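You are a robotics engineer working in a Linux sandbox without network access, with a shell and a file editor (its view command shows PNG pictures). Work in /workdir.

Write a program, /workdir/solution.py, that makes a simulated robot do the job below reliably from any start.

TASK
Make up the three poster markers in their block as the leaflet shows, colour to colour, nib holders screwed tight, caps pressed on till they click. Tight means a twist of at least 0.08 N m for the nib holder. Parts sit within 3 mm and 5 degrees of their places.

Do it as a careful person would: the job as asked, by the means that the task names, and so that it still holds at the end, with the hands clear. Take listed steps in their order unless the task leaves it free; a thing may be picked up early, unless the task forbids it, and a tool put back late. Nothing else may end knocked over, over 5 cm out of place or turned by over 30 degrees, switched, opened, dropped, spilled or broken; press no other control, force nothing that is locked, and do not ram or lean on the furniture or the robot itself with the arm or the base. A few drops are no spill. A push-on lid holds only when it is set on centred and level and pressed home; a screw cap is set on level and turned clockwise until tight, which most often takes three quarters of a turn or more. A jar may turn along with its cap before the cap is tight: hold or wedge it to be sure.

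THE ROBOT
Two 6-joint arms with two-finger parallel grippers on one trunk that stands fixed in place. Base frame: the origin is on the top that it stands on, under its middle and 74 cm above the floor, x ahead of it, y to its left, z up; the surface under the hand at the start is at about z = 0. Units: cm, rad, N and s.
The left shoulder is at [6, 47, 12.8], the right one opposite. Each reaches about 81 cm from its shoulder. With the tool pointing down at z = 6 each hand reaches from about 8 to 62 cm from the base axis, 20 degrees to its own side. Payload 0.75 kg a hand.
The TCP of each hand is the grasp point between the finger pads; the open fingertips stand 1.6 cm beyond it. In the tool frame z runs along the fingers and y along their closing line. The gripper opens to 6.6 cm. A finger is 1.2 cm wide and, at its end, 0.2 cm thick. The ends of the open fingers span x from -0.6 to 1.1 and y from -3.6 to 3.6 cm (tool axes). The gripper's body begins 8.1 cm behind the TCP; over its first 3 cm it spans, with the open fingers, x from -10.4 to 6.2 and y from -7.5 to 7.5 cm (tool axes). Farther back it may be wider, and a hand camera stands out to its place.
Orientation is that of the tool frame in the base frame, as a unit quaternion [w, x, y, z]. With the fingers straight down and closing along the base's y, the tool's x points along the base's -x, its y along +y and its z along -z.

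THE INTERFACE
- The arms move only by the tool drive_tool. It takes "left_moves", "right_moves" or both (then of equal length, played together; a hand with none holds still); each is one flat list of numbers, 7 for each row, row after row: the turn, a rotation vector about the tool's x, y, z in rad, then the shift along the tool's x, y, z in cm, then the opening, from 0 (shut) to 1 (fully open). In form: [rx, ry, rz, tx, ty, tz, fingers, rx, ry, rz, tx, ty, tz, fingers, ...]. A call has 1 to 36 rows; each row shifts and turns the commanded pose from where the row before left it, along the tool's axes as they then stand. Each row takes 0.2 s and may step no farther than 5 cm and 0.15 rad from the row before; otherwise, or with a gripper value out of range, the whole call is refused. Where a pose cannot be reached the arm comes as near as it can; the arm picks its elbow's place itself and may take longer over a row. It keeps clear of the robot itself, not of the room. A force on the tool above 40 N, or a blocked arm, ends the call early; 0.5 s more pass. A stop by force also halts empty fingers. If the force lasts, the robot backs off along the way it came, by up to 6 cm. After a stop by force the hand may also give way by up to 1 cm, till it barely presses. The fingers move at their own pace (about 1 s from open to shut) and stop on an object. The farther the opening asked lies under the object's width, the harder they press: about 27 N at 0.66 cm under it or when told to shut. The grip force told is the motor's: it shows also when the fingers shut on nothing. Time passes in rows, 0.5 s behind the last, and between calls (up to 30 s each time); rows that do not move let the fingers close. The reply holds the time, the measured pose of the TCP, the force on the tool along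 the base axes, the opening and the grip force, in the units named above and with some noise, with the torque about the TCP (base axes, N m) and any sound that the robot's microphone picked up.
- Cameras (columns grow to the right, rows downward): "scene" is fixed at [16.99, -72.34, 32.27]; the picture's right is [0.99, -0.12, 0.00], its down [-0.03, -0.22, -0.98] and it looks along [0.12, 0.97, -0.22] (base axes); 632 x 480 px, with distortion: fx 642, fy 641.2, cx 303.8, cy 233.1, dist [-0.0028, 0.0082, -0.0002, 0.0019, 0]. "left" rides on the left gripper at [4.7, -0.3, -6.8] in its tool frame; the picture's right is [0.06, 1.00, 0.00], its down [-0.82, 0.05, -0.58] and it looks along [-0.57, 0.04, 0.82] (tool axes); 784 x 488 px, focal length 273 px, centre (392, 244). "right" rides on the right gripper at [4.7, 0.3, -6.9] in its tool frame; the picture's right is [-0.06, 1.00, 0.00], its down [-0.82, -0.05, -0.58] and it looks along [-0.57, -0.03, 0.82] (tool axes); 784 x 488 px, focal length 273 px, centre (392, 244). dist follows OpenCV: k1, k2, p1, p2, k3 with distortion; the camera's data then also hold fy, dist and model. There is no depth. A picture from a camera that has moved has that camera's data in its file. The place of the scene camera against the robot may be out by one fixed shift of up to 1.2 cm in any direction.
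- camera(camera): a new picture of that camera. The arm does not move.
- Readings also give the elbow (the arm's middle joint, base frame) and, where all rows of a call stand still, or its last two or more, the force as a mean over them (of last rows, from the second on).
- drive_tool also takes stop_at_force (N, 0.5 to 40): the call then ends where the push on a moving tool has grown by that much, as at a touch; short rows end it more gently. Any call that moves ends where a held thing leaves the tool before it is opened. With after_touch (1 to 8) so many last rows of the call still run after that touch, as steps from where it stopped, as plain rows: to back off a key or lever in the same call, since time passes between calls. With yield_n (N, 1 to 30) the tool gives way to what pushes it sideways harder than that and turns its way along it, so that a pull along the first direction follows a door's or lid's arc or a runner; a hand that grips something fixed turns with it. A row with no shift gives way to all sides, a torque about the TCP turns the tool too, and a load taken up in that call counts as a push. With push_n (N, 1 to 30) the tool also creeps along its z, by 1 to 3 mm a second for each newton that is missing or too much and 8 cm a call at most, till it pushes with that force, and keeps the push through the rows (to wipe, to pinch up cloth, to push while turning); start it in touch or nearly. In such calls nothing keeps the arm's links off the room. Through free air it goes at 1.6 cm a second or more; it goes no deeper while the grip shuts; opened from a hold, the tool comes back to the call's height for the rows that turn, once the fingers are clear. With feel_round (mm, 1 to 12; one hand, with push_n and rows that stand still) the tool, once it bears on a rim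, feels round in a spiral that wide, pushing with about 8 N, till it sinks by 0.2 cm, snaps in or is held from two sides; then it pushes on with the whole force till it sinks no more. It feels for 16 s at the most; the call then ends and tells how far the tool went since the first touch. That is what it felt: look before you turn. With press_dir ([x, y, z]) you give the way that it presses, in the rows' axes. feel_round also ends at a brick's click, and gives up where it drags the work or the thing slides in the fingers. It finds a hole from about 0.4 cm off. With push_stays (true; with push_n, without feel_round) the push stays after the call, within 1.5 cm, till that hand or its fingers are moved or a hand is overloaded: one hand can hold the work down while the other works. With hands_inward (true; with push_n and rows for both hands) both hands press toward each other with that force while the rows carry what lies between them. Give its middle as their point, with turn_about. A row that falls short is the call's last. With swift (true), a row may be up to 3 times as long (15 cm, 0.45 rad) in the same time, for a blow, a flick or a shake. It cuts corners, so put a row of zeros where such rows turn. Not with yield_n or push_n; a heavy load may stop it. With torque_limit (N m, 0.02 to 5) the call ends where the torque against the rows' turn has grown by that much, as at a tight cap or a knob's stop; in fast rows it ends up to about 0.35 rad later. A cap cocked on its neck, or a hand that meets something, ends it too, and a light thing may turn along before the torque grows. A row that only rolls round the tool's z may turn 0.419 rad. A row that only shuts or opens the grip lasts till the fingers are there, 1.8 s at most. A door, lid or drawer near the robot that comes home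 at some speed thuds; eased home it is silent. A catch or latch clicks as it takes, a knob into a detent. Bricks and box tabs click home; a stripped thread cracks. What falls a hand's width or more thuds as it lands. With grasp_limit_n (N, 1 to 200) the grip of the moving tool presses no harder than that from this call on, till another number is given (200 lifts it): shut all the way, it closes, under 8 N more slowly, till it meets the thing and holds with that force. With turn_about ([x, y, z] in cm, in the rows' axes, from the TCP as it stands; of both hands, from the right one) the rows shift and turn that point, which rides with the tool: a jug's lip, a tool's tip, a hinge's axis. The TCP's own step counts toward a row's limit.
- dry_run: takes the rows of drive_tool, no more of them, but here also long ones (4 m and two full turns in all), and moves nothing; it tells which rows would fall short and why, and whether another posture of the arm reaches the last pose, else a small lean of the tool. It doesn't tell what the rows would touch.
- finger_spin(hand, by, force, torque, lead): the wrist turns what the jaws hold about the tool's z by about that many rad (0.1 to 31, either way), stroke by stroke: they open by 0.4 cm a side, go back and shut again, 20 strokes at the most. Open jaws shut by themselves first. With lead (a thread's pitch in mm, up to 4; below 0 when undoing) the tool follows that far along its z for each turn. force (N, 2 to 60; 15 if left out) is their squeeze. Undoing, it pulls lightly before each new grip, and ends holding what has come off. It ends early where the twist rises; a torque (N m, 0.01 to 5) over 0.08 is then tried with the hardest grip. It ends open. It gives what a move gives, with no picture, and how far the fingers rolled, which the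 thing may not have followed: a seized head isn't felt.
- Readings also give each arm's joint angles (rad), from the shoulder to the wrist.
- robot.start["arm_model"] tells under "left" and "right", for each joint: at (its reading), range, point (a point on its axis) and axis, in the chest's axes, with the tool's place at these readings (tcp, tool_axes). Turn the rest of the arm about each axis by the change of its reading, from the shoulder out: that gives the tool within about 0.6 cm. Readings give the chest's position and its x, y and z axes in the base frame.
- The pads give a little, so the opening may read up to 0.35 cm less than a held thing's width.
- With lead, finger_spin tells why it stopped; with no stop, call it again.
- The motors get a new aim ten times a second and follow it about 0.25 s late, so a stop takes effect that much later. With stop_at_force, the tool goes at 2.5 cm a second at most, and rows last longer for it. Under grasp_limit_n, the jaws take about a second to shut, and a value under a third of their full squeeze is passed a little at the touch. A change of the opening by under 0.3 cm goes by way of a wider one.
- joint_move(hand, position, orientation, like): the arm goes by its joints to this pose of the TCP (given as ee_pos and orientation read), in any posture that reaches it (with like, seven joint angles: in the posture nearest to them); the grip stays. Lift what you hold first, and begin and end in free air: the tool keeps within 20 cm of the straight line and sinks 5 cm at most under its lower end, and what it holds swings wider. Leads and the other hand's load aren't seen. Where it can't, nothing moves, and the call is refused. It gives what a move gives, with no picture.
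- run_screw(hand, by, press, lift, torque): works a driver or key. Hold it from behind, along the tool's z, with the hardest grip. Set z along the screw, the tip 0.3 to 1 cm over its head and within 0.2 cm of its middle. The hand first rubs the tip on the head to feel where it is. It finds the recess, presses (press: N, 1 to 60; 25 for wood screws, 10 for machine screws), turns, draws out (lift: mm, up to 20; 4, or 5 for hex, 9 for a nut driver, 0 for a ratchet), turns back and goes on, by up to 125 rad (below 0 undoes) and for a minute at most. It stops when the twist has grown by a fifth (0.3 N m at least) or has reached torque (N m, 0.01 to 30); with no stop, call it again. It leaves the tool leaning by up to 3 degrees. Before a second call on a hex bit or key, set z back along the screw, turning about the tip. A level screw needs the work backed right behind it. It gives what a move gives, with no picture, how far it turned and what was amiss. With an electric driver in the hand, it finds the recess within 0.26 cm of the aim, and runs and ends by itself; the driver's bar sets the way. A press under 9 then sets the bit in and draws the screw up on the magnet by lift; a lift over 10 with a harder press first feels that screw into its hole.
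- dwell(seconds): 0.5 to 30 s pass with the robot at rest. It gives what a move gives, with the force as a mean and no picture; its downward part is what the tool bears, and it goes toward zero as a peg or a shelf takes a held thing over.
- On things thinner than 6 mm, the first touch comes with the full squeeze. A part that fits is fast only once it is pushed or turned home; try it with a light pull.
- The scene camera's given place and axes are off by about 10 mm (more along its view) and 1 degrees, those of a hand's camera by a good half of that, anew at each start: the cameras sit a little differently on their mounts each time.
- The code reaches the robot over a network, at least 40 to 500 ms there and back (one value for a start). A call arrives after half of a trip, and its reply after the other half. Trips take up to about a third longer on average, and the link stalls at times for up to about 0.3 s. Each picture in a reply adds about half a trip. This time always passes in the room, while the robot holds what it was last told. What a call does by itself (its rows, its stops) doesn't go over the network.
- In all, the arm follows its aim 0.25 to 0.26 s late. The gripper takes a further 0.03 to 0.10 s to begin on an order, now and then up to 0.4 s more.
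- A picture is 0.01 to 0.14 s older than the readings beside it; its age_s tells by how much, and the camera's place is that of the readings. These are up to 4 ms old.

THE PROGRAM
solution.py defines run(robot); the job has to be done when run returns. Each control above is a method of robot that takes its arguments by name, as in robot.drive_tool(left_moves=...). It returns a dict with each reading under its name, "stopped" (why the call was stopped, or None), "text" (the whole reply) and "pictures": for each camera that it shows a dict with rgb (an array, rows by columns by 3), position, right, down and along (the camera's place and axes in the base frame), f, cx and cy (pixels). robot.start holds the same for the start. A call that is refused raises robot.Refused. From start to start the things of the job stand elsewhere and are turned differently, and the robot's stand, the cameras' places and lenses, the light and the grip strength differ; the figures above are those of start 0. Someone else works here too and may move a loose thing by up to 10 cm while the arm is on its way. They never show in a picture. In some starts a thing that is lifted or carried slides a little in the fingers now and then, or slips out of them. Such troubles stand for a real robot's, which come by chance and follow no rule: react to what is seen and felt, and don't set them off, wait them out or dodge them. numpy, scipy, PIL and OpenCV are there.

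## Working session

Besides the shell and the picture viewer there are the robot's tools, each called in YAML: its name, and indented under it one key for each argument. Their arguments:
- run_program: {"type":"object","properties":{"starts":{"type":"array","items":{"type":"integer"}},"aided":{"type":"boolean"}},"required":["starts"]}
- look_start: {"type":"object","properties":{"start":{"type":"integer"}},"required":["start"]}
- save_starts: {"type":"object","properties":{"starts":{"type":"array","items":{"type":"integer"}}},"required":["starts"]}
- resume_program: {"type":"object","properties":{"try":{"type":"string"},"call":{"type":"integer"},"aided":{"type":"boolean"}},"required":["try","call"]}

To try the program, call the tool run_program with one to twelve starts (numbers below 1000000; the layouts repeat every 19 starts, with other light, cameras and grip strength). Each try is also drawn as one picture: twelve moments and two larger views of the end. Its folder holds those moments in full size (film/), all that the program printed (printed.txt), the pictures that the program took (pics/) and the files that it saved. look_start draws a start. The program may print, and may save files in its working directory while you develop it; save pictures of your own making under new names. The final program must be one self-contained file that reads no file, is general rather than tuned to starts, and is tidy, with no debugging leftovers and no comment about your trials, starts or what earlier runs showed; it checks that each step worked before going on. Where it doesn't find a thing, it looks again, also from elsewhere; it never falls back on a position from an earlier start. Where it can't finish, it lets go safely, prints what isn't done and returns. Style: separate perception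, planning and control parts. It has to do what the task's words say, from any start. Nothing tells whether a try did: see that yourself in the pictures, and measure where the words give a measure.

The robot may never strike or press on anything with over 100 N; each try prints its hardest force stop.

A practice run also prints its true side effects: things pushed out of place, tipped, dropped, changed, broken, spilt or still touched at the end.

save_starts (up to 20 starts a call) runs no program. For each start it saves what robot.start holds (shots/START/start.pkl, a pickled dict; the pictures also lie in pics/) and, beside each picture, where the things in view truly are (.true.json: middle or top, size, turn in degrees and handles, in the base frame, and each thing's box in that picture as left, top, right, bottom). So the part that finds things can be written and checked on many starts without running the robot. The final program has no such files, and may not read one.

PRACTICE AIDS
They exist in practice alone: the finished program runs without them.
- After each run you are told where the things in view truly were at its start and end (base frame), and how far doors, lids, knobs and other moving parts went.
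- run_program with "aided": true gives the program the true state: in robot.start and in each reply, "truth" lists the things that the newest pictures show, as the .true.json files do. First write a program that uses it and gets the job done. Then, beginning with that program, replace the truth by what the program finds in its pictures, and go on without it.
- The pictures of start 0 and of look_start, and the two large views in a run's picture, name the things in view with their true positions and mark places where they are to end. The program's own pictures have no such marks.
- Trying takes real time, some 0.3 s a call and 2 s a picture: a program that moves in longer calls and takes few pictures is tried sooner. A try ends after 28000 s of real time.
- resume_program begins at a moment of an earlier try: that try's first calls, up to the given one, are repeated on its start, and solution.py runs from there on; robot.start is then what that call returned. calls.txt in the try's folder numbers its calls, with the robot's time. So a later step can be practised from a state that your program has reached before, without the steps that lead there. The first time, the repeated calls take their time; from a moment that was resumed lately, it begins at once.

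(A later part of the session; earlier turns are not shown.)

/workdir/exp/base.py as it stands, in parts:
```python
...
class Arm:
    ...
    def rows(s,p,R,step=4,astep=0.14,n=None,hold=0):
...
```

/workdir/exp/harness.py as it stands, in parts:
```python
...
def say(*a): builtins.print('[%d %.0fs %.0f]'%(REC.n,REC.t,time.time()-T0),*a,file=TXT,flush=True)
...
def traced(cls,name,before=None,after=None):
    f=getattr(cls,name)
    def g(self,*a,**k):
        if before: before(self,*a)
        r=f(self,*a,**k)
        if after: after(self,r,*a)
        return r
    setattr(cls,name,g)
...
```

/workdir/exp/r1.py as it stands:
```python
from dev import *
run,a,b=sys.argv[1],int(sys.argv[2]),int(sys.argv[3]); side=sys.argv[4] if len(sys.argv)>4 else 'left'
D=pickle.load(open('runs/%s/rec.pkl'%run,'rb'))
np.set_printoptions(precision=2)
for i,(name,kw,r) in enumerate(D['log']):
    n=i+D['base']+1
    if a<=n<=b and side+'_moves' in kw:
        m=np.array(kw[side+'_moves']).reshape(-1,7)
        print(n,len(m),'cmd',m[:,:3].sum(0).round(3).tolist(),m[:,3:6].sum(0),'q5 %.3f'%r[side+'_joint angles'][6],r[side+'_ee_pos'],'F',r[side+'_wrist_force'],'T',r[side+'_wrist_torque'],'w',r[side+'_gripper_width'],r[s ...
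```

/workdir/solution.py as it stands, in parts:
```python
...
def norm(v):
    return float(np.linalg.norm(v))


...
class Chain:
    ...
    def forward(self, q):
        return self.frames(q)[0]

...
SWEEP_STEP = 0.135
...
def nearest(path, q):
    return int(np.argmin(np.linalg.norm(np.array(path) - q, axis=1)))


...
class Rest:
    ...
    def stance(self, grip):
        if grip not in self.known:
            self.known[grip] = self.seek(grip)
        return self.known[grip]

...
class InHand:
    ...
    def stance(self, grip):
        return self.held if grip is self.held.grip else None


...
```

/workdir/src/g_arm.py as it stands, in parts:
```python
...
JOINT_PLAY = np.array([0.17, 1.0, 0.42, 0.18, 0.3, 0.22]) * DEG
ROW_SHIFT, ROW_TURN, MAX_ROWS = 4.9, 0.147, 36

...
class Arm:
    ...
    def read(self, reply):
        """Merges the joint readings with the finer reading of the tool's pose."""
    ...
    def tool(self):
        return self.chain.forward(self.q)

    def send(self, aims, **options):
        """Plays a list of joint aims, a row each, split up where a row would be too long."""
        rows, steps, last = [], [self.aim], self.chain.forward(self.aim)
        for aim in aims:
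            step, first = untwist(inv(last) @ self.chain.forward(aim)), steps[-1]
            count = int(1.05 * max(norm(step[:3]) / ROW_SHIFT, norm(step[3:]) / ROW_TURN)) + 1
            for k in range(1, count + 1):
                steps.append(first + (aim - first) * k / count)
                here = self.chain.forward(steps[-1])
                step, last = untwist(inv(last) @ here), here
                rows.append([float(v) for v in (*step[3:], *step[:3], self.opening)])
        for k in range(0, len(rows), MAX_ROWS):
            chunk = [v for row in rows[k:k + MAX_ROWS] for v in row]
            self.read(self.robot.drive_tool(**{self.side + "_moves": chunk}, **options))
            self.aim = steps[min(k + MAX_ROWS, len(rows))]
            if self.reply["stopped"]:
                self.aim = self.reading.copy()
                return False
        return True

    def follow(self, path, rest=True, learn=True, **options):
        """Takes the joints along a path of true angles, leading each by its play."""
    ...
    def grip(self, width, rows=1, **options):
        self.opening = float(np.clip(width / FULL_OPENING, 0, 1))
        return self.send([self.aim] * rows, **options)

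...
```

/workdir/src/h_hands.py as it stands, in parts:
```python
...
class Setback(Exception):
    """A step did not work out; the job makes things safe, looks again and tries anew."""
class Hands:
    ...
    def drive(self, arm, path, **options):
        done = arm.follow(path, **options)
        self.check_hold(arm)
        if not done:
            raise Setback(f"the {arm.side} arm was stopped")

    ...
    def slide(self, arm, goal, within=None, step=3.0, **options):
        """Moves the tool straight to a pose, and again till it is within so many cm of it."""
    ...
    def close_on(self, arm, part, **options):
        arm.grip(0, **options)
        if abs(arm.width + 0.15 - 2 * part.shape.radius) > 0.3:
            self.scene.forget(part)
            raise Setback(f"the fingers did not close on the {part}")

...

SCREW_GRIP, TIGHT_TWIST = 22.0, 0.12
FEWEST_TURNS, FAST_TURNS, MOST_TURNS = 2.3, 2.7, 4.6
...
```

```bash
cd /workdir && cat src/i_job.py exp/harness.py; cat build.sh lg.sh cfg.txt
```

```text
# ======================================================================
# Control: the job, step by step as in the leaflet
# ======================================================================

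MOST_SETBACKS, MOST_REPEATS = 16, 5


class Job(Hands):
    def __init__(self, robot):
        super().__init__(robot)
        self.grips = {kind: grips_for(self.arms, kind) for kind in SHAPES}
        self.failed = {key: [] for key in ALL_PARTS}

    def carry_out(self):
        """Goes through the steps; after a setback it gets clear, looks again and goes on."""
        setbacks = []
        while len(setbacks) < MOST_SETBACKS and max(map(setbacks.count, setbacks), default=0) < MOST_REPEATS:
            try:
                if setbacks:
                    self.get_clear(self.busy)
                if self.scene.block is None:
                    self.survey()
                elif setbacks:
                    self.search()
                for kind in SHAPES:
                    self.do_step(kind)
                break
            except (Setback, self.robot.Refused) as setback:
                print(f"Setback: {setback}.")
                setbacks.append(str(setback))
        self.finish()

    def finish(self):
        """Puts down what is still held, takes the hands clear and tells how far the job got."""
        for arm in (self.busy, self.other(self.busy)):
            for step in (self.lay_aside, self.get_clear, self.park) if self.undone() else (self.park,):
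                try:
                    step(arm)
                except (Setback, self.robot.Refused) as setback:
                    print(f"Setback: {setback}.")
        print("Not done: " + ", ".join(self.undone()) + "." if self.undone() else "All three markers are made up.")

    def undone(self):
        parts = self.scene.parts
        return [f"{colour} {kind}" for kind, colour in ALL_PARTS if (kind, colour) not in parts or not parts[kind, colour].fast]

    def lay_aside(self, arm):
        if arm.held:
            rests = stopovers(arm.held.kind, self.scene.room(arm.held), self.chains)
            stance = cheapest(rest.stance(arm.hold) for rest, _ in rests)
            if stance is None:
                raise Setback(f"there is no room to put the {arm.held} down")
            self.put_down(arm, stance)

    def do_step(self, kind):
        """Puts the three parts of one kind in their places and makes each fast."""
        scene = self.scene
        while True:
            parts = [part for part in scene.parts.values() if part.kind == kind and not part.fast]
            placed = [part for part in parts if part.placed]
            if placed:
                self.fasten(placed[0])
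            elif parts:
                self.bring(parts)
            else:
                lost = [Part(kind, colour, None) for colour in COLOURS if (kind, colour) not in scene.parts]
                if not lost:
                    return
                scene.place(lost[0], RULES[kind].foot)
                self.visit(lost[0])

    def plan(self, part):
        """The cost of taking a part to its place, and the grips for it, by way of the table if need be."""
        scene, rule, arm, failed = self.scene, RULES[part.kind], self.busy, self.failed[part.key]
        room = scene.room(part)
        start = (InHand(arm.hold, arm.tool @ arm.grasp) if arm.held is part
                 else Rest(part.kind, part.frame, room, self.rise(part), failed=failed))
        goal = Rest(part.kind, scene.axis(part.colour) @ pose(rule.foot * Z), scene.room(part, *scene.marker(part.colour)),
                    rule.mouth - rule.foot + 1.4, True, failed)
        return plan_moves(start, goal, self.grips[part.kind], lambda: stopovers(part.kind, room, self.chains))

    def rise(self, part):
        return HOLDER_SIZE[2] + 0.7 if part.in_holder else 2.5

    def choose(self, parts):
        """The part to take next, with its plan: the one in hand, else the first easy one for the farther sockets."""
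        shoulder = self.chains[int(np.mean([part.middle[1] for part in parts]) < 0)].shoulder
        parts = sorted(parts, key=lambda part: -norm(self.scene.axis(part.colour)[:3, 3] - shoulder))
        plans = []
        for part in [self.busy.held] if self.busy.held else parts:
            plans.append((*self.plan(part), part))
            if plans[-1][0] < (3.0 if part.kind == "cartridge" else np.inf):
                break
        _, moves, part = min(plans, key=lambda plan: plan[0])
        return part, moves

    def bring(self, parts):
        """Takes one of the parts to its place."""
        part, moves = self.choose(parts)
        while not part.placed:
            if moves is None:
                raise Setback(f"no grip takes the {part} to its place")
            pick, put = moves[0]
            arm = put.grip.arm
            self.failed[part.key].append(put.grip)
            if not arm.held:
                self.pick(part, pick, self.rise(part))
            if len(moves) > 1:
                self.put_down(arm, put)
                self.failed[part.key].pop()
                moves = self.plan(part)[1]
            else:
                self.set_in(put)

    def set_in(self, stance):
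        fitting = Fitting(self, stance)
        fitting.come_near()
        fitting.enter()
        fitting.lower()
        self.release(fitting.arm, stance.opening)
        self.scene.place(fitting.part, fitting.rule.foot)
        self.confirm(fitting.arm, fitting.part)

    def confirm(self, arm, part):
        """Makes sure that a part before the fingers is in its place; returns its marker's axis as seen."""
        scene, view = self.scene, self.look(arm)
        fit = fit_marker(view, scene, part.colour, scene.axis(part.colour))
        seen = part.at(fit.pose @ pose(part.frame[2, 3] * Z))
        if fit.share < 0.45 or paint(view, seen, scene.room(part))[0] < 0.3:
            scene.forget(part)
            raise Setback(f"the {part} is not in its place")
        return fit.pose

    def visit(self, part):
        """Brings open fingers before a placed part; returns their stance and the marker's axis as seen."""
        rest = Rest(part.kind, part.frame, self.scene.room(*self.scene.marker(part.colour)), 0.0, True)
        stance = cheapest(map(rest.stance, self.grips[part.kind]))
        if stance is None:
            self.scene.forget(part)
            raise Setback(f"the place of the {part} is out of reach")
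        return stance, self.confirm(self.approach(stance), part)

    def fasten(self, part):
        if part.kind == "nib holder":
            self.screw(part)
        elif part.kind == "cap":
            self.press(part)
        part.fast = True
        self.scene.place(part, RULES[part.kind].home)

    def screw(self, nib):
        """Turns a nib holder tight, with the fingers as upright as they can be."""
        stance, axis = self.visit(nib)
        arm, frame = stance.grip.arm, pose(apply(axis, nib.frame[2, 3] * Z), stance.part)
        entry = frame @ stance.grip.tool
        upright = next((frame @ grip.tool for grip in self.grips[nib.kind] if grip.arm is arm and not grip.flipped
                        and posture(arm.chain, frame @ grip.tool) is not None), entry)
        self.slide(arm, backed(entry, 2.2))
        for tool in (entry, upright) if stance.grip.tilt else (entry,):
            self.slide(arm, tool, within=0.15)
        room = self.room_for(arm, *self.scene.marker(nib.colour))
        screwing = Screwing(self, stance, nib, sweep(arm.chain, arm.line(upright)[-1], frame[:3, 3], room, self.hand(arm)))
        tight = screwing.tighten()
        if tight and nib.turns < FEWEST_TURNS:
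            screwing.loosen()
            tight = screwing.tighten()
        if stance.grip.tilt:
            screwing.wind(screwing.first)
            self.slide(arm, entry)
        self.slide(arm, backed(arm.tool, APPROACH))
        if not tight:
            nib.placed, nib.turns = False, 0.0
            raise Setback(f"the thread of the {nib} does not take")
        self.scene.place(nib, RULES[nib.kind].home)
        self.confirm(arm, nib)

    def press(self, cap):
        """Presses on a cap's top with the shut fingers till it clicks."""
        stance, axis = self.visit(cap)
        arm, tip = stance.grip.arm, np.array([0.9 if stance.grip.tilt else 0.4, 0, 1.6])
        home = pose(apply(axis, (RULES[cap.kind].home + cap.shape.height) * Z), stance.tool) @ pose(-tip)
        arm.grip(0)
        self.slide(arm, shifted(home, 0.9 * Z), within=0.12)
        self.slide(arm, home, step=0.3, learn=False)
        arm.heard = ""
        for force in (16, 23, 30):
            arm.push(force, rows=8)
            clicked = "snap" in arm.heard or "click" in arm.heard
            if clicked:
                break
        proud = arm.tool[2, 3] - home[2, 3]
        self.slide(arm, shifted(arm.tool, 1.5 * Z), step=0.5, learn=False)
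        if not clicked and abs(proud) > 0.2:
            raise Setback(f"the {cap} did not click")


def run(robot):
    Job(robot).carry_out()


import pickle, time, os, copy, traceback, builtins
np.set_printoptions(precision=2, suppress=True, linewidth=220)
CFG=eval(open('/workdir/cfg.txt').read())
class Recorder:
    def __init__(self,robot,base=0):
        self.robot=robot; self.start=robot.start; self.Refused=robot.Refused; self.log=[]; self.base=base; self.t=0; self.truth=None
    @property
    def n(self): return self.base+len(self.log)
    def __getattr__(self,name):
        def call(**kw):
            r=getattr(self.robot,name)(**kw)
            s=dict(r); s['pictures']={k:{a:b for a,b in p.items() if a!='rgb'} for k,p in r.get('pictures',{}).items()}
            self.log.append((name,kw,s)); self.t=r.get('time_s',self.t)
            if name=='camera': self.truth=r.get('truth')
            else:
                b=brief(r)
                if b: say('   <<',{k:v for k,v in kw.items() if 'moves' not in k and k!='press_dir'},b)
            return r
        return call
def brief(r): return ' | '.join(l for l in r['text'].split('\n') if l.strip() and not l.startswith(('left_','right_','chest','truth','time_s','left joints','right joints','stops so far')))[:300]
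TXT=open('log.txt','w'); REC=None; VIEWS=[]
T0=time.time()
def say(*a): builtins.print('[%d %.0fs %.0f]'%(REC.n,REC.t,time.time()-T0),*a,file=TXT,flush=True)
def print(*a): say('PRINT',*a); builtins.print(*a)
def draw(v,items,name,s=1.5):
    im=cv2.resize(np.clip(v.image[:,:,::-1]*1.25,0,255).astype(np.uint8),None,fx=s,fy=s,interpolation=cv2.INTER_CUBIC)
    for P in items:
        for p in v.project(P):
            q=(p+.5)*s-.5
            if np.abs(q).max()<1e4: cv2.circle(im,(int(round(q[0])),int(round(q[1]))),1,(0,255,255),-1)
    cv2.imwrite(name+'.jpg',im)
def near(p,r=2.5):
    return ' '.join('%s%s t%s'%(t['name'][-6:],t['centre'],t.get('tilt')) for t in REC.truth or [] if 'centre' in t and norm(np.array(t['centre'][:2])-p[:2])<r)
def logged(name):
    f=globals()[name]
    def g(view,*a,**k):
        r=f(view,*a,**k)
        if hasattr(view,'tag'):
            if r is None: say(' ',name,'None'); draw(view,view.drawn,'f%03d'%view.tag)
            else:
                say(' ',name,r.x[:3],(r.x[3:]/DEG).round(1),'share %.2f n %d'%(r.share,r.count),*(['at',apply(r.pose,6*Z),near(r.pose[:3,3])] if name=='fit_marker' else []))
                view.drawn+=[apply(r.pose,m.points) for m in r.matches[:1]]; draw(view,view.drawn,'f%03d'%view.tag)
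        return r
    globals()[name]=g
for _n in ('fit_loose','fit_held','fit_marker','fit_block'): logged(_n)
_paint=paint
def paint(view,part,room):
    r=_paint(view,part,room)
    if hasattr(view,'tag'): say('  paint',part,'%.2f %.2f'%r)
    return r
_look,_slide=Hands.look,Hands.slide
def look(self,arm):
    v=_look(self,arm); v.tag=REC.n; v.drawn=[]; v.truth=REC.truth
    VIEWS.append(dict(n=REC.n,side=arm.side,camera=v.camera,tool=arm.tool,width=arm.width,balance=arm.balance,tint=arm.table_tint,held=arm.held and arm.held.key,grasp=arm.grasp,block=self.scene.block,slots=self.scene.slots,holder=self.scene.holder,parts={k:(p.frame,p.placed) for k,p in self.scene.parts.items()},tools=[a.tool for a in self.arms]))
    return v
def slide(self,arm,goal,*a,**k):
    try: _slide(self,arm,goal,*a,**k)
    finally: say('  slide',arm.side[0],goal[:3,3],'err',arm.tool[:3,3]-goal[:3,3],(rotvec(arm.tool@inv(goal))/DEG).round(1),'F',arm.force,'w',arm.width,'q2 %.2f'%arm.q[2])
Hands.look,Hands.slide=look,slide
_plan=Job.plan
def plan(self,part):
    t=time.process_time(); cost,moves=_plan(self,part)
    say('PLAN',part,part.middle,' > '.join('%s%d%s/%.1f'%(a.grip.arm.side[0],a.grip.tilt,'f'*a.grip.flipped,a.grip.height)+('' if b.part[2,2]>.5 else '_') for a,b in moves or []),'cost %.1f'%cost,'%.0fs'%(time.process_time()-t)); return cost,moves
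Job.plan=plan
def traced(cls,name,before=None,after=None):
    f=getattr(cls,name)
    def g(self,*a,**k):
        if before: before(self,*a)
        r=f(self,*a,**k)
        if after: after(self,r,*a)
        return r
    setattr(cls,name,g)
traced(Job,'bring',lambda s,p: snapshot(s))
traced(Job,'get_clear',lambda s,a: snapshot(s))
traced(Job,'screw',lambda s,p: (snapshot(s),say('SCREW',p)),lambda s,r,p: say('SCREWED',p,'%.2f'%p.turns))
traced(Job,'press',lambda s,p: (snapshot(s),say('PRESS',p)))
traced(Job,'search',lambda s: say('SEARCH',s.scene.missing()),lambda s,r: say('SEARCHED',s.scene.missing(),[(str(p),p.middle.round(1).tolist(),p.upright,round(p.score,1)) for p in s.scene.parts.values() if not p.placed]))
traced(Screwing,'stroke',lambda s,e: say('  from',s.index,s.arm.tool[:3,3]),lambda s,r,e: say('  stroke',r,s.index,len(s.path),'%.2f'%s.nib.turns,s.arm.tool[:3,3]))
traced(Fitting,'enter',lambda s: say('ENTER',s.part),lambda s,r: say('ENTERED',s.part,s.foot))
traced(Fitting,'lower',None,lambda s,r: say('LOWERED',s.part,s.foot))
traced(Arm,'push',None,lambda s,r,f: say('  push',f,s.tool[:3,3],s.force))
traced(Arm,'grip',None,lambda s,r,w,*a: w==0 and say('  shut',s.width,s.reply[s.side+'_grasp_force']))
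def gid(job,g): return g and (g.kind,job.grips[g.kind].index(g))
def snapshot(job,**extra):
    def arm(a): return {k:v for k,v in a.__dict__.items() if k not in('robot','chain','held','hold')}|dict(held=a.held and a.held.key,hold=gid(job,a.hold))
    S=job.scene
    d=dict(start={k:v for k,v in job.robot.start.items()},arms=[arm(a) for a in job.arms],scene={k:v for k,v in S.__dict__.items() if k!='parts'},
           parts={k:{a:b for a,b in p.__dict__.items() if a!='shape'} for k,p in S.parts.items()},extra=extra,busy=job.arms.index(job.busy),
           failed={k:[gid(job,g) for g in v] for k,v in job.failed.items()})
    if REC.base==0 and not os.path.exists('start.pkl'): pickle.dump(d['start'],open('start.pkl','wb'))
    d['start']={k:({c:{a:(b[:2,:2] if a=='rgb' else b) for a,b in p.items()} for c,p in v.items()} if k=='pictures' else v) for k,v in d['start'].items()}
    pickle.dump(d,open('state_%d.pkl'%REC.n,'wb')); say('SNAP')
def restore(job,d):
    job.scene.__dict__.update(d['scene']); job.extra=d['extra']; job.busy=job.arms[d.get('busy',0)]
    for k,p in d['parts'].items(): job.scene.parts[k]=Part(*k,p['frame']); job.scene.parts[k].__dict__.update(p)
    for a,s in zip(job.arms,d['arms']): a.__dict__.update(s); a.held=a.held and job.scene.parts[a.held]; a.hold=a.hold and job.grips[a.hold[0]][a.hold[1]]
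    for k,v in d.get('failed',{}).items(): job.failed[k]=[job.grips[a][b] for a,b in v]
def begin(robot):
    global REC
    if not CFG.get('resume'):
        REC=Recorder(robot); return Job(REC)
    run,n=CFG['resume']; d=pickle.load(open('/workdir/runs/%s/state_%d.pkl'%(run,n),'rb'))
    REC=Recorder(robot,n); REC.start=d['start']; job=Job(REC); restore(job,d)
    return job
class Stop(Exception): pass
def limit(s,a):
    s.nset=getattr(s,'nset',0)+1
    if s.nset>CFG.get('setbacks',99): raise Stop()
traced(Job,'get_clear',None,lambda s,r,a: limit(s,a))
def experiment(job):
    if CFG.get('recover'): job.get_clear(job.busy); job.search()
    job.carry_out()
def run(robot):
    job=begin(robot)
    try: experiment(job)
    except Exception: say(traceback.format_exc()[-900:]); builtins.print('EXC')
    finally: pickle.dump(dict(start=REC.start,log=REC.log,views=VIEWS,base=REC.base),open('rec.pkl','wb'))
#!/bin/bash
cd /workdir; cat src/[a-z]_*.py "$@" > solution.py
#!/bin/bash
# lg.sh run [regex to keep] [width]
sed 's/  */ /g; s/\[ /[/g; s/ \]/]/g' /workdir/runs/$1/log.txt | grep -E "${2:-.}" | grep -v -E "${4:-NOTHING}" | cut -c1-${3:-170}
{'resume':('023_start60',174),'setbacks':0}
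```

```bash
cd /workdir && ./lg.sh 029_start60 . 200 | tail -70; ./py exp/r1.py 029_start60 215 232
```

```text
[174 0s 1] SNAP
[174 0s 1] PLAN red nib holder [31.76 3.71 2.65] l0/1.8 cost 0.0 1s
[177 308s 9] fit_loose [-0.1 0.07 0.1] [0.1 -0.2 0.] share 0.96 n 97
[177 308s 9] paint red nib holder 0.87 1.00
[178 310s 10] slide l [31.63 3.77 5.] err [0.05 0.02 0.09] [0.3 0.1 -0.1] F [-5.4 7.9 -1.] w 4.62 q2 1.29
[181 314s 13] slide l [31.65 3.78 2.8] err [-0.01 0.03 -0.29] [0.2 0.1 0.1] F [-0.6 0.4 -1.9] w 4.62 q2 1.33
[182 315s 15] shut 2.25 22.0
[183 317s 17] slide l [31.6 3.88 5.07] err [-0.1 0.17 -0.63] [0.8 0.5 0.1] F [0.8 -2.6 -2.3] w 2.25 q2 1.29
[185 320s 23] fit_held [-0.05 0.02 0.02] [0.4 -0.6 0.] share 0.94 n 68
[185 320s 23] fit_block [0.03 -0.03 -0.09] [0. -0.1 -0.1] share 0.96 n 47
[185 320s 23] fit_marker [-0.04 -0.06 -0.1] [0.3 -0.3 -0.2] share 0.71 n 58 at [22.24 17.44 5.9] barrel[21.4, 17.5, 5.9] t0 tridge[21.5, 17.4, 7.0] t0
[185 320s 23] ENTER red nib holder
[186 322s 24] slide l [22.13 17.48 16.28] err [0.08 -0. 0.09] [-0.2 -0.1 -0.] F [1.9 -1.7 1.3] w 2.25 q2 1.84
[187 322s 25] fit_held [0. -0. -0.01] [0. -0.1 0.] share 0.93 n 66
[187 322s 25] fit_marker [-0.13 -0.09 -0.13] [0.1 -0.3 2.] share 0.79 n 56 at [22.15 17.42 5.87] barrel[21.4, 17.5, 5.9] t0 tridge[21.5, 17.4, 7.0] t0 holder[21.7, 17.3, 16.5] t0
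[190 326s 31] slide l [22.05 17.49 15.4] err [0.02 -0.02 0.04] [-0.2 -0.1 0.] F [-1. 1.6 -2.] w 2.25 q2 1.87
[191 328s 34] slide l [22.06 17.49 14.35] err [0.01 0.03 0.04] [0. -0.1 -0.1] F [-1. 0.8 -1.2] w 2.25 q2 1.89
[191 328s 34] ENTERED red nib holder [0. 0.03 12.09]
[194 332s 40] slide l [22.06 17.49 13.65] err [0.12 -0.05 0.17] [-0.4 -0.3 0.1] F [1. 0.1 -1.9] w 2.25 q2 1.91
[195 334s 44] slide l [22.06 17.49 12.73] err [0.08 -0.17 0.61] [-0.8 -0.5 -0.1] F [1.2 0.7 6.9] w 2.25 q2 1.92
[195 334s 44] LOWERED red nib holder [0.16 -0.16 11.04]
[198 338s 49] slide l [22.09 17.3 18.17] err [-0. 0.1 -0.02] [0.2 0. -0.1] F [1.2 -2.4 0.2] w 3.44 q2 1.80
[199 338s 50] fit_marker [-0.14 -0.04 0.04] [0. -0.4 -0.4] share 0.74 n 103 at [22.15 17.47 6.04] barrel[21.5, 17.4, 5.9] t0 tridge[21.5, 17.5, 7.0] t0 holder[21.5, 17.4, 13.3] t0
[199 338s 50] paint red nib holder 0.84 1.00
[199 338s 50] SNAP
[199 338s 50] SCREW red nib holder
[201 340s 52] fit_marker [-0.12 -0.05 0.06] [-0.2 -0.6 0.2] share 0.77 n 109 at [22.18 17.44 6.06] barrel[21.5, 17.4, 5.9] t0 tridge[21.5, 17.5, 7.0] t0 holder[21.5, 17.4, 13.3] t0
[201 340s 52] paint red nib holder 0.79 0.99
[202 342s 53] slide l [22.14 17.47 15.61] err [0.05 -0.16 0.12] [-0. -0.1 0.2] F [1.7 -3.9 0.9] w 3.44 q2 1.86
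[205 346s 56] slide l [22.14 17.47 13.41] err [0.08 -0.04 0.21] [-0.3 -0.5 -0.1] F [0.3 -0.1 -0.7] w 3.44 q2 1.92
[206 352s 60] from 0 [22.17 17.37 13.63]
[207 353s 62] shut 2.29 22.1
[210 369s 86] stroke False 43 44 0.92 [22.12 17.24 13.64]
[214 382s 95] slide l [22.14 17.47 13.41] err [0.11 0.01 -0.09] [0. -0.3 -0.] F [0.1 0.3 -2.5] w 3.36 q2 1.92
[214 382s 95] from 0 [22.25 17.47 13.32]
[215 383s 97] shut 2.14 21.7
[218 398s 121] stroke False 43 44 1.85 [22.15 17.49 13.33]
[220 408s 129] from 0 [22.1 17.43 13.39]
[221 410s 130] shut 2.29 22.1
[224 422s 150] stroke False 43 44 2.77 [22.13 17.46 13.43]
[226 433s 158] from 0 [22.07 17.46 13.48]
[227 434s 159] shut 2.18 21.9
[229 449s 184] << {'torque_limit': 0.12} stopped in row 26 (left hand): the held thing left the tool; the commanded pose is now the measured one
[230 450s 185] PRINT Setback: the fingers lost the red nib holder.
[230 450s 185] SNAP
[233 455s 189] Traceback (most recent call last):
 File "solution.py", line 2302, in run
 try: experiment(job)
 ~~~~~~~~~~^^^^^
 File "solution.py", line 2309, in experiment
 job.carry_out()
 ~~~~~~~~~~~~~^^
 File "solution.py", line 2007, in carry_out
 self.get_clear(self.busy)
 ~~~~~~~~~~~~~~^^^^^^^^^^^
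 File "solution.py", line 2257, in g
 if after: after(self,r,*a)
 ~~~~~^^^^^^^^^^^
 File "solution.py", line 2296, in <lambda>
 traced(Job,'get_clear',None,lambda s,r,a: limit(s,a))
 ~~~~~^^^^^
 File "solution.py", line 2295, in limit
 if s.nset>CFG.get('setbacks',99): raise Stop()
 ^^^^^^^^^^^^
<run_path>.Stop
215 1 cmd [0.0, 0.0, 0.0] [0. 0. 0.] q5 2.887 [22.1, 18.27, 13.17] F [0.6, -0.8, 0.6] T [-0.04, -0.06, 0.0] w 2.14 21.7 
216 36 cmd [0.004, 0.0, 4.727] [ 0.   -0.07  0.04] q5 -1.829 [21.96, 18.27, 13.19] F [0.5, -3.4, 1.2] T [0.19, 0.2, 0.06] w 2.14 22.0 
217 11 cmd [-0.0, -0.0, 1.078] [-0.  0.  0.] q5 -2.915 [22.0, 18.3, 13.18] F [0.5, -0.7, 0.3] T [0.2, 0.17, 0.05] w 2.14 21.7 
218 1 cmd [0.0, 0.0, 0.0] [0. 0. 0.] q5 -2.915 [22.0, 18.29, 13.18] F [0.0, 0.9, -0.9] T [0.1, 0.05, 0.0] w 3.44 0.0 
219 36 cmd [-0.002, -0.001, -4.729] [-0.07  0.07  0.02] q5 1.799 [21.92, 18.24, 13.22] F [-0.1, -1.4, -0.7] T [-0.01, -0.03, -0.02] w 3.44 0.1 
220 11 cmd [0.0, -0.0, -1.078] [-0. -0.  0.] q5 2.882 [21.94, 18.24, 13.24] F [0.4, -1.4, -0.4] T [0.0, -0.09, -0.03] w 3.44 0.0 
221 1 cmd [0.0, 0.0, 0.0] [0. 0. 0.] q5 2.887 [21.94, 18.24, 13.24] F [2.2, -4.1, 0.4] T [0.14, 0.05, -0.02] w 2.29 22.1 
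222 36 cmd [-0.002, 0.002, 4.729] [ 0.02  0.06 -0.04] q5 -1.831 [21.99, 18.31, 13.31] F [1.3, -0.9, -0.6] T [0.13, -0.02, 0.03] w 2.29 22.1 
223 17 cmd [-0.0, -0.0, 1.078] [0. 0. 0.] q5 -2.913 [22.01, 18.28, 13.3] F [1.6, -2.2, 1.8] T [0.33, 0.11, 0.1] w 2.29 22.3 
224 1 cmd [0.0, 0.0, 0.0] [0. 0. 0.] q5 -2.913 [22.01, 18.27, 13.3] F [1.0, -0.7, -0.1] T [0.15, 0.01, -0.01] w 3.38 0.0 
225 36 cmd [0.002, 0.0, -4.731] [ 0.02 -0.04 -0.06] q5 1.803 [21.93, 18.23, 13.33] F [1.8, -3.7, 2.8] T [0.25, 0.04, -0.02] w 3.38 0.1 
226 11 cmd [0.0, -0.0, -1.078] [-0. -0.  0.] q5 2.887 [21.93, 18.24, 13.34] F [-0.8, -1.6, 1.3] T [0.21, 0.0, -0.08] w 3.38 0.1 
227 1 cmd [0.0, 0.0, 0.0] [0. 0. 0.] q5 2.887 [21.95, 18.2, 13.34] F [0.4, -1.0, 1.4] T [0.19, 0.08, 0.06] w 2.18 21.9 
228 36 cmd [-0.001, 0.004, 1.581] [ 0.04  0.06 -0.05] q5 1.328 [21.82, 18.15, 13.31] F [-1.7, -1.8, -1.1] T [-0.01, -0.14, 0.25] w 2.25 22.2 
229 36 cmd [-0.0, 0.0, 1.62] [ 0.  0. -0.] q5 0.250 [21.44, 18.25, 13.52] F [-1.7, 1.5, -0.6] T [-0.16, -0.16, -0.03] w 0.0 17.5 stopped in row 26 (lef
230 1 cmd [0.0, 0.0, 0.0] [0. 0. 0.] q5 0.253 [21.45, 18.27, 13.52] F [0.9, -0.1, 0.8] T [0.14, 0.14, -0.02] w 3.4 0.1 
231 1 cmd [0.0, 0.0, 0.0] [0. 0. 0.] q5 0.251 [21.44, 18.26, 13.52] F [0.4, 0.1, 0.5] T [0.11, 0.15, 0.0] w 3.59 0.2 
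232 5 cmd [-0.003, -0.001, -0.002] [ 0.09  0.11 -4.51] q5 0.253 [21.49, 18.38, 17.87] F [-1.1, 1.5, -4.0] T [-0.03, -0.05, 0.01] w 3.59 0.1 
```

```bash
cd /workdir && cat exp/x7.py; cat exp/r1.py; ls runs | tail -20; nproc
```

```text
def experiment(job):
    S=job.scene
    for p in S.parts.values():
        if p.placed: S.place(p,RULES[p.kind].home); p.fast=True
    job.carry_out()
from dev import *
run,a,b=sys.argv[1],int(sys.argv[2]),int(sys.argv[3]); side=sys.argv[4] if len(sys.argv)>4 else 'left'
D=pickle.load(open('runs/%s/rec.pkl'%run,'rb'))
np.set_printoptions(precision=2)
for i,(name,kw,r) in enumerate(D['log']):
    n=i+D['base']+1
    if a<=n<=b and side+'_moves' in kw:
        m=np.array(kw[side+'_moves']).reshape(-1,7)
        print(n,len(m),'cmd',m[:,:3].sum(0).round(3).tolist(),m[:,3:6].sum(0),'q5 %.3f'%r[side+'_joint angles'][6],r[side+'_ee_pos'],'F',r[side+'_wrist_force'],'T',r[side+'_wrist_torque'],'w',r[side+'_gripper_width'],r[side+'_grasp_force'],(r['stopped'] or '')[:22])
016_start51
016_start52
016_start53
016_start54
016_start55
016_start56
017_start57
017_start60
018_start60
019_start60
020_start60
021_start60
022_start60
023_start60
024_start60
025_start60
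026_start60
027_start60
028_start60
029_start60
2
```

```bash
cd /workdir && cat > /tmp/e.py <<'EOF'
from exp.ed import *
sub('src/g_arm.py','ROW_SHIFT, ROW_TURN, MAX_ROWS = 4.9, 0.147, 36','ROW_SHIFT, ROW_TURN, ROW_ROLL, MAX_ROWS = 4.9, 0.147, 0.41, 36')
sub('src/g_arm.py','''            count = int(1.05 * max(norm(step[:3]) / ROW_SHIFT, norm(step[3:]) / ROW_TURN)) + 1
''','''            rolls = np.array_equal(aim[:5], first[:5])
            count = int(1.05 * max(norm(step[:3]) / ROW_SHIFT, norm(step[3:]) / (ROW_ROLL if rolls else ROW_TURN))) + 1
''')
sub('src/g_arm.py','''                rows.append([float(v) for v in (*step[3:], *step[:3], self.opening)])
''','''                step[:5] *= not rolls
                rows.append([float(v) for v in (*step[3:], *step[:3], self.opening)])
''')
s=open('src/h_hands.py').read()
s=s[:s.index('SCREW_GRIP, TIGHT_TWIST')]+'''SCREW_GRIP, TIGHT_TWIST = 22.0, 0.11
FEWEST_TURNS, FAST_TURNS, MOST_TURNS = 2.3, 2.7, 4.6


class Screwing:
    """Turns a nib holder stroke by stroke along a clockwise path of the fingers round it.

    A pace is in steps of the path for each row. A stroke is one call, begun without twist in the fingers.
    """

    def __init__(self, hands, stance, nib, path):
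        if len(path) < 6:
            raise Setback(f"there is no room to turn the {nib}")
        self.hands, self.arm, self.opening, self.nib, self.path = hands, stance.grip.arm, stance.opening, nib, np.array(path)
        self.first, self.last = self.index, len(path) - 1
        still = np.ptp(self.path, axis=0) < 0.005
        self.path[:, still] = self.path[self.first, still]
        self.top_pace = 2.8 if still[:5].all() else 0.95

    @property
    def index(self):
        return nearest(self.path, self.arm.q)

    def onward(self, end, pace):
        """The joint angles from where the arm is to a place on the path."""
        places = np.linspace(self.index, end, int(abs(end - self.index) / pace) + 2)
        angles = np.stack([np.interp(places, np.arange(self.last + 1), joint) for joint in self.path.T], 1)
        return list(self.arm.q + (angles - angles[0]))

    def wind(self, end):
        """Turns the open fingers to a place on the path, and centres them."""
        arm, goal = self.arm, self.arm.chain.forward(self.path[end])
        if end != self.index:
            self.hands.drive(arm, self.onward(end, self.top_pace), learn=False)
        if norm(arm.tool[:2, 3] - goal[:2, 3]) > 0.12 or abs(arm.tool[2, 3] - goal[2, 3]) > 0.3:
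            self.hands.slide(arm, goal, within=0.15)

    def stroke(self, turns, pace):
        """Grips, turns by so much at the most and lets go; tells whether the twist stopped the turn."""
        arm, nib, turns_per_step = self.arm, self.nib, SWEEP_STEP / (2 * np.pi)
        steps = int(np.sign(turns) * min(np.ceil(abs(turns) / turns_per_step), (MAX_ROWS - 5) * pace, self.last))
        start = int(np.clip(self.index, -min(steps, 0), self.last - max(steps, 0)))
        self.wind(start)
        self.hands.close_on(arm, nib, grasp_limit_n=SCREW_GRIP)
        arm.follow(self.onward(start + steps, pace), learn=False, torque_limit=TIGHT_TWIST * (1 if turns > 0 else 3))
        stopped = arm.reply["stopped"]
        nib.turns += (self.index - start) * turns_per_step
        arm.grip(self.opening, grasp_limit_n=200)
        if stopped and "torque" not in stopped:
            raise Setback(f"the fingers lost the {nib}")
        return bool(stopped)

    def tighten(self):
        """Tight is what stops a turn and then, gripped anew, a slow one too."""
        for _ in range(40):
            free = FAST_TURNS - self.nib.turns
            stopped = self.stroke(free, self.top_pace) if free > 0.05 else self.stroke(1.0, 0.6)
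            if stopped and self.stroke(0.08, 0.17):
                return True
            if self.nib.turns > MOST_TURNS:
                break
        return False

    def loosen(self):
        """Turns back a little, so that a nib holder that sits askew can drop onto its thread."""
        self.stroke(-0.5, 0.95)
'''
open('src/h_hands.py','w').write(s)
sub('exp/harness.py',"traced(Screwing,'stroke',lambda s,e: say('  from',s.index,s.arm.tool[:3,3]),lambda s,r,e: say('  stroke',r,s.index,len(s.path),'%.2f'%s.nib.turns,s.arm.tool[:3,3]))",
 "traced(Screwing,'stroke',None,lambda s,r,t,p: say('  stroke',r,'pace',p,s.index,len(s.path),'%.2f'%s.nib.turns,s.arm.tool[:3,3]))")
EOF
./py /tmp/e.py && echo "{'resume':('029_start60',199),'setbacks':0}" > cfg.txt && ./build.sh exp/harness.py && ./py -c "import ast;ast.parse(open('solution.py').read())" && echo ok
```

```text
ok
```

resume_program:
  try: "029_start60"
  call: 199
  aided: true

```text
start 60: the program ran to its end; ended at 414 s after 30 calls; force stops 0; side effects: none; picture: runs/030_start60/film.png
truly, at the start (base frame, cm): marker block middle [27.3, 15.3, 1.7], turned -21.0 degrees; marker barrel middle [27.8, 39.0, 1.1], turned -97.0 degrees; ink cartridge middle [39.9, -15.3, 6.4], turned -101.0 degrees; marker barrel middle [27.1, 28.3, 1.1], turned -90.0 degrees; ink cartridge middle [39.0, -19.8, 6.4], turned -101.0 degrees; marker barrel middle [42.2, 26.0, 1.1], turned -88.0 degrees; ink cartridge middle [40.8, -10.9, 6.4], turned -101.0 degrees; nib holder middle [31.0, 3.8, 2.7], turned -161.0 degrees; marker cap middle [23.5, 4.3, 1.6], turned 93.0 degrees; nib holder middle [25.6, -6.2, 2.7], turned 156.0 degrees; marker cap middle [29.3, -15.1, 1.6], turned 156.0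 degrees; nib holder middle [15.5, -10.4, 2.7], turned -173.0 degrees; marker cap middle [36.3, 0.1, 1.6], turned -60.0 degrees; cartridge holder middle [39.9, -15.3, 2.0], turned -101.0 degrees; marker leaflet middle [58.9, 9.9, 13.3], turned -91.0 degrees; memo cube middle [36.0, -27.0, 2.5], turned -94.0 degrees
truly, at the end (base frame, cm): marker block middle [26.8, 16.1, 1.7], turned -16.0 degrees; marker barrel middle [20.9, 17.8, 5.9], turned -16.0 degrees; marker barrel middle [26.8, 16.1, 5.9], turned -16.0 degrees; marker barrel middle [32.8, 14.4, 5.9], turned 164.0 degrees; nib holder middle [20.9, 17.8, 12.7], turned -165.0 degrees; marker cap middle [23.5, 4.3, 1.6], turned 93.0 degrees; nib holder middle [25.6, -6.2, 2.7], turned 156.0 degrees; marker cap middle [29.3, -15.1, 1.6], turned 156.0 degrees; nib holder middle [15.5, -10.4, 2.7], turned -173.0 degrees; marker cap middle [36.3, 0.1, 1.6], turned -60.0 degrees; memo cube middle [26.0, -36.0, 2.5], turned -85.0 degrees; memo cube middle [35.5, -36.5, 2.5], turned -96.0 degrees; memo cube middle [26.5, -26.5, 2.5], turned -87.0 degrees; display base middle [29.5, -55.0, 1.8], turned -90.0 degrees; memo cube middle [36.0, -27.0, 2.5], turned -94.0 degrees; divider middle [41.6, -51.0, 2.3], turned -90.0 degrees
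Setback: the fingers lost the red nib holder.
EXC
```

```bash
cd /workdir && ./lg.sh 030_start60 . 200 | head -40; ./py exp/r1.py 030_start60 205 232
```

```text
[199 0s 44] SNAP
[199 0s 44] SCREW red nib holder
[201 340s 47] fit_marker [-0.11 -0.06 0.07] [-0.2 -0.6 0.5] share 0.75 n 104 at [22.19 17.43 6.07] barrel[21.5, 17.4, 5.9] t0 tridge[21.5, 17.5, 7.0] t0 holder[21.5, 17.4, 13.3] t0
[201 340s 47] paint red nib holder 0.84 0.99
[202 342s 48] slide l [22.15 17.45 15.62] err [-0.09 0.02 0.1] [0.1 0.1 -0.] F [0. 1.4 -1.7] w 3.44 q2 1.86
[203 343s 50] slide l [22.15 17.45 13.42] err [-0.05 0.1 -0.04] [0.1 -0.1 -0.3] F [-1.5 2.2 -1.1] w 3.44 q2 1.92
[205 347s 53] shut 2.29 22.7
[207 354s 63] stroke False pace 2.8 43 44 0.92 [22.09 17.3 13.43]
[209 360s 67] slide l [22.14 17.47 13.42] err [-0.03 -0.11 -0.03] [-0.2 0. -0.3] F [-0.3 -0.1 -0.8] w 3.38 q2 1.92
[210 361s 68] shut 2.14 22.2
[212 367s 77] stroke False pace 2.8 43 44 1.85 [22.08 17.32 13.37]
[214 373s 82] slide l [22.14 17.47 13.42] err [-0.07 -0.02 -0.05] [0. -0.1 -0.1] F [0. -1.6 -1.4] w 3.44 q2 1.92
[215 374s 84] shut 2.14 22.3
[217 380s 94] stroke False pace 2.8 43 44 2.71 [22.13 17.46 13.4]
[219 384s 97] shut 2.14 21.6
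[221 396s 115] stroke False pace 0.6 43 44 3.09 [22.3 17.39 13.47]
[223 400s 118] slide l [22.14 17.45 13.42] err [-0.08 0. -0.03] [0.1 0.2 0.] F [0. -1.9 0.6] w 3.42 q2 1.92
[224 401s 119] shut 2.29 21.7
[225 408s 127] << {'torque_limit': 0.11} stopped in row 24 (left hand): the held thing left the tool; the commanded pose is now the measured one
[226 409s 128] PRINT Setback: the fingers lost the red nib holder.
[226 409s 128] SNAP
[229 414s 131] Traceback (most recent call last):
 File "solution.py", line 2306, in run
 try: experiment(job)
 ~~~~~~~~~~^^^^^
 File "solution.py", line 2303, in experiment
 job.carry_out()
 ~~~~~~~~~~~~~^^
 File "solution.py", line 2011, in carry_out
 self.get_clear(self.busy)
 ~~~~~~~~~~~~~~^^^^^^^^^^^
 File "solution.py", line 2261, in g
 if after: after(self,r,*a)
 ~~~~~^^^^^^^^^^^
 File "solution.py", line 2300, in <lambda>
 traced(Job,'get_clear',None,lambda s,r,a: limit(s,a))
 ~~~~~^^^^^
 File "solution.py", line 2299, in limit
 if s.nset>CFG.get('setbacks',99): raise Stop()
 ^^^^^^^^^^^^
205 1 cmd [0.0, 0.0, 0.0] [0. 0. 0.] q5 2.885 [21.97, 18.2, 13.26] F [-0.5, -1.7, 0.0] T [0.21, 0.09, 0.0] w 2.29 22.7 
206 20 cmd [0.003, 0.005, 5.805] [ 0.16  0.02 -0.03] q5 -2.918 [21.93, 18.14, 13.26] F [-1.0, 0.1, -0.3] T [0.19, 0.17, 0.05] w 2.29 21.7 
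207 1 cmd [0.0, 0.0, 0.0] [0. 0. 0.] q5 -2.918 [21.95, 18.11, 13.26] F [0.5, -0.5, 1.3] T [0.22, 0.1, 0.0] w 3.38 0.0 
208 20 cmd [-0.003, 0.004, -5.806] [ 0.07  0.08 -0.03] q5 2.887 [21.98, 18.01, 13.31] F [0.4, 1.0, -0.3] T [-0.07, 0.04, -0.02] w 3.38 0.0 
209 4 cmd [-0.005, -0.009, -0.004] [-0.16 -0.07  0.02] q5 2.880 [21.96, 18.13, 13.24] F [-0.3, -0.1, -0.8] T [0.01, 0.09, 0.03] w 3.38 0.0 
210 1 cmd [0.0, 0.0, 0.0] [0. 0. 0.] q5 2.880 [21.97, 18.1, 13.23] F [1.8, -1.8, 2.6] T [0.18, 0.08, -0.05] w 2.14 22.2 
211 20 cmd [-0.001, 0.003, 5.809] [0.09 0.03 0.03] q5 -2.922 [21.92, 18.11, 13.24] F [-0.3, 2.1, -0.3] T [0.05, 0.02, 0.04] w 2.14 22.0 
212 1 cmd [0.0, 0.0, 0.0] [0. 0. 0.] q5 -2.922 [21.93, 18.08, 13.24] F [0.2, -0.3, 0.6] T [0.19, 0.1, 0.0] w 3.44 0.0 
213 19 cmd [0.002, -0.0, -5.4] [-0.02  0.03  0.01] q5 2.478 [21.94, 18.03, 13.26] F [-0.8, -0.8, 0.3] T [0.22, 0.07, -0.03] w 3.44 0.0 
214 4 cmd [-0.002, -0.004, -0.005] [-0.15 -0.02 -0.05] q5 2.482 [21.93, 18.23, 13.2] F [0.0, -1.6, -1.4] T [-0.03, -0.06, 0.03] w 3.44 0.1 
215 1 cmd [0.0, 0.0, 0.0] [0. 0. 0.] q5 2.482 [21.94, 18.23, 13.21] F [0.5, -1.6, 0.2] T [0.13, 0.01, 0.01] w 2.14 22.3 
216 19 cmd [0.001, -0.001, 5.4] [0.01 0.03 0.03] q5 -2.913 [21.98, 18.24, 13.24] F [-2.5, 3.5, 0.3] T [-0.07, -0.13, 0.01] w 2.14 22.1 
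217 1 cmd [0.0, 0.0, 0.0] [0. 0. 0.] q5 -2.915 [21.98, 18.24, 13.24] F [-0.7, 1.4, -1.8] T [-0.21, -0.08, 0.0] w 3.44 0.1 
218 11 cmd [0.003, 0.002, -2.432] [ 0.02 -0.06 -0.04] q5 -0.483 [22.04, 18.21, 13.26] F [-0.6, 0.6, -0.6] T [0.04, -0.04, -0.08] w 3.44 0.1 
219 1 cmd [0.0, 0.0, 0.0] [0. 0. 0.] q5 -0.483 [22.05, 18.21, 13.27] F [0.1, -0.4, 0.4] T [0.11, 0.02, 0.01] w 2.14 21.6 
220 35 cmd [-0.003, -0.0, 2.429] [-0.02  0.05 -0.02] q5 -2.894 [22.15, 18.22, 13.33] F [-0.2, 3.2, 0.2] T [-0.19, 0.0, 0.24] w 2.12 22.1 
221 1 cmd [0.0, 0.0, 0.0] [0. 0. 0.] q5 -2.908 [22.16, 18.17, 13.32] F [1.0, -2.5, 0.9] T [0.22, 0.11, 0.01] w 3.42 0.0 
222 11 cmd [-0.002, 0.005, -2.438] [ 0.12 -0.05 -0.04] q5 -0.469 [22.23, 18.13, 13.3] F [0.9, -0.4, 0.9] T [-0.05, 0.02, 0.01] w 3.42 0.1 
223 4 cmd [0.009, 0.004, 0.009] [ 0.1  -0.18  0.04] q5 -0.489 [21.93, 18.24, 13.24] F [0.0, -1.9, 0.6] T [0.19, 0.1, 0.02] w 3.42 0.1 
224 1 cmd [0.0, 0.0, 0.0] [0. 0. 0.] q5 -0.490 [21.98, 18.25, 13.25] F [-1.6, 0.0, 0.1] T [0.11, 0.04, -0.01] w 2.29 21.7 
225 35 cmd [0.001, 0.0, 2.43] [0. 0. 0.] q5 -2.108 [22.58, 18.36, 13.34] F [0.1, 1.4, -1.3] T [-0.2, -0.03, -0.02] w 0.0 16.0 stopped in row 24 (lef
226 1 cmd [0.0, 0.0, 0.0] [0. 0. 0.] q5 -2.103 [22.62, 18.44, 13.35] F [-0.2, 1.0, -0.7] T [-0.06, -0.13, -0.04] w 3.4 0.1 
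227 1 cmd [0.0, 0.0, 0.0] [0. 0. 0.] q5 -2.103 [22.57, 18.43, 13.35] F [2.4, -1.9, 0.8] T [0.08, 0.1, 0.02] w 3.59 0.0 
228 5 cmd [0.001, -0.0, -0.009] [ 0.03 -0.18 -4.52] q5 -2.100 [22.45, 18.5, 17.73] F [0.4, -1.7, -0.1] T [0.16, 0.04, -0.04] w 3.59 0.0 
229 7 cmd [0.002, -0.003, -0.008] [ 0.01 -0.42 -9.93] q5 -2.096 [22.42, 18.47, 27.66] F [0.0, 0.3, -0.2] T [0.21, 0.04, -0.01] w 3.59 0.1 
```

```bash
cd /workdir && for r in 024 025 026 027 028; do echo "== $r"; grep -h -E "<<|spin" runs/${r}_start60/log.txt | cut -c1-330 | head -24; done
```

```text
== 024
[198 353s 84]    << drive_tool {'push_n': 4, 'feel_round': 3} the left tool went since the first touch: [0.18, 0.02, 0.04]
[208 364s 100]    << drive_tool {} left hand out of reach, approached as far as the arm can: row 4 (row 4: joint 6 at its end (1 is at the shoulder); short by 0.1 cm and 0.227 rad)
[210 366s 102]    << drive_tool {'push_n': 3, 'torque_limit': 0.1} left hand out of reach, approached as far as the arm can: row 1 (row 1: joint 6 at its end (1 is at the shoulder); short by 0.0 cm and 0.122 rad)
[213 369s 105]    << drive_tool {} left hand out of reach, approached as far as the arm can: row 1 (row 1: joint 6 at its end (1 is at the shoulder); short by 0.4 cm and 0.401 rad)
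[215 370s 107]    << drive_tool {'push_n': 3, 'torque_limit': 0.1} left hand out of reach, approached as far as the arm can: row 1 (row 1: joint 6 at its end (1 is at the shoulder); short by 0.0 cm and 0.122 rad)
[218 372s 111]    << drive_tool {} left hand out of reach, approached as far as the arm can: row 1 (row 1: joint 6 at its end (1 is at the shoulder); short by 0.1 cm and 0.401 rad)
[220 374s 113]    << drive_tool {'push_n': 3, 'torque_limit': 0.1} left hand out of reach, approached as far as the arm can: row 1 (row 1: joint 6 at its end (1 is at the shoulder); short by 0.0 cm and 0.122 rad)
[223 376s 116]    << drive_tool {} left hand out of reach, approached as far as the arm can: row 1 (row 1: joint 6 at its end (1 is at the shoulder); short by 0.1 cm and 0.401 rad)
[225 378s 118]    << drive_tool {'push_n': 3, 'torque_limit': 0.1} left hand out of reach, approached as far as the arm can: row 1 (row 1: joint 6 at its end (1 is at the shoulder); short by 0.0 cm and 0.122 rad)
[228 380s 121]    << drive_tool {} left hand out of reach, approached as far as the arm can: row 1 (row 1: joint 6 at its end (1 is at the shoulder); short by 0.1 cm and 0.401 rad)
== 025
[221 384s 59]    << drive_tool {'torque_limit': 0.1} stopped in row 13 (left hand): the torque grew by the amount asked; the commanded pose is now the measured one
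== 026
[254 420s 154]    << drive_tool {} heard: snap
== 027
[233 437s 195]    << {'torque_limit': 0.12} stopped in row 20 (left hand): the torque grew by the amount asked; the commanded pose is now the measured one
[239 449s 208]    << {'torque_limit': 0.12} stopped in row 5 (left hand): the torque grew by the amount asked; the commanded pose is now the measured one
[245 463s 224]    << {'torque_limit': 0.12} stopped in row 19 (left hand): the held thing left the tool; the commanded pose is now the measured one
[251 477s 244]    << {'torque_limit': 0.12} stopped in row 8 (left hand): the torque grew by the amount asked; the commanded pose is now the measured one
[257 490s 262]    << {'torque_limit': 0.12} stopped in row 10 (left hand): the torque grew by the amount asked; the commanded pose is now the measured one
[258 491s 264]    << {} stopped in row 3 (left hand): the held thing left the tool; the commanded pose is now the measured one
[319 627s 423]    << {'torque_limit': 0.12} stopped in row 21 (left hand): the torque grew by the amount asked; the commanded pose is now the measured one
[325 639s 435]    << {'torque_limit': 0.12} stopped in row 4 (left hand): the torque grew by the amount asked; the commanded pose is now the measured one
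[331 647s 444]    << {'torque_limit': 0.12} stopped in row 4 (left hand): the torque grew by the amount asked; the commanded pose is now the measured one
[337 656s 455]    << {'torque_limit': 0.12} stopped in row 5 (left hand): the torque grew by the amount asked; the commanded pose is now the measured one
[343 664s 466]    << {'torque_limit': 0.12} stopped in row 4 (left hand): the torque grew by the amount asked; the commanded pose is now the measured one
[349 672s 478]    << {'torque_limit': 0.12} stopped in row 3 (left hand): the torque grew by the amount asked; the commanded pose is now the measured one
[355 681s 488]    << {'torque_limit': 0.12} stopped in row 4 (left hand): the torque grew by the amount asked; the commanded pose is now the measured one
[361 690s 498]    << {'torque_limit': 0.12} stopped in row 4 (left hand): the torque grew by the amount asked; the commanded pose is now the measured one
[557 1128s 1056]    << {'torque_limit': 0.12} stopped in row 17 (left hand): the torque grew by the amount asked; the commanded pose is now the measured one
[563 1139s 1068]    << {'torque_limit': 0.12} stopped in row 5 (left hand): the torque grew by the amount asked; the commanded pose is now the measured one
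[569 1149s 1080]    << {'torque_limit': 0.12} stopped in row 6 (left hand): the torque grew by the amount asked; the commanded pose is now the measured one
[575 1158s 1092]    << {'torque_limit': 0.12} stopped in row 5 (left hand): the torque grew by the amount asked; the commanded pose is now the measured one
[581 1167s 1105]    << {'torque_limit': 0.12} stopped in row 5 (left hand): the torque grew by the amount asked; the commanded pose is now the measured one
[587 1176s 1117]    << {'torque_limit': 0.12} stopped in row 6 (left hand): the torque grew by the amount asked; the commanded pose is now the measured one
[593 1185s 1129]    << {'torque_limit': 0.12} stopped in row 6 (left hand): the torque grew by the amount asked; the commanded pose is now the measured one
[599 1194s 1142]    << {'torque_limit': 0.12} stopped in row 6 (left hand): the torque grew by the amount asked; the commanded pose is now the measured one
== 028
```

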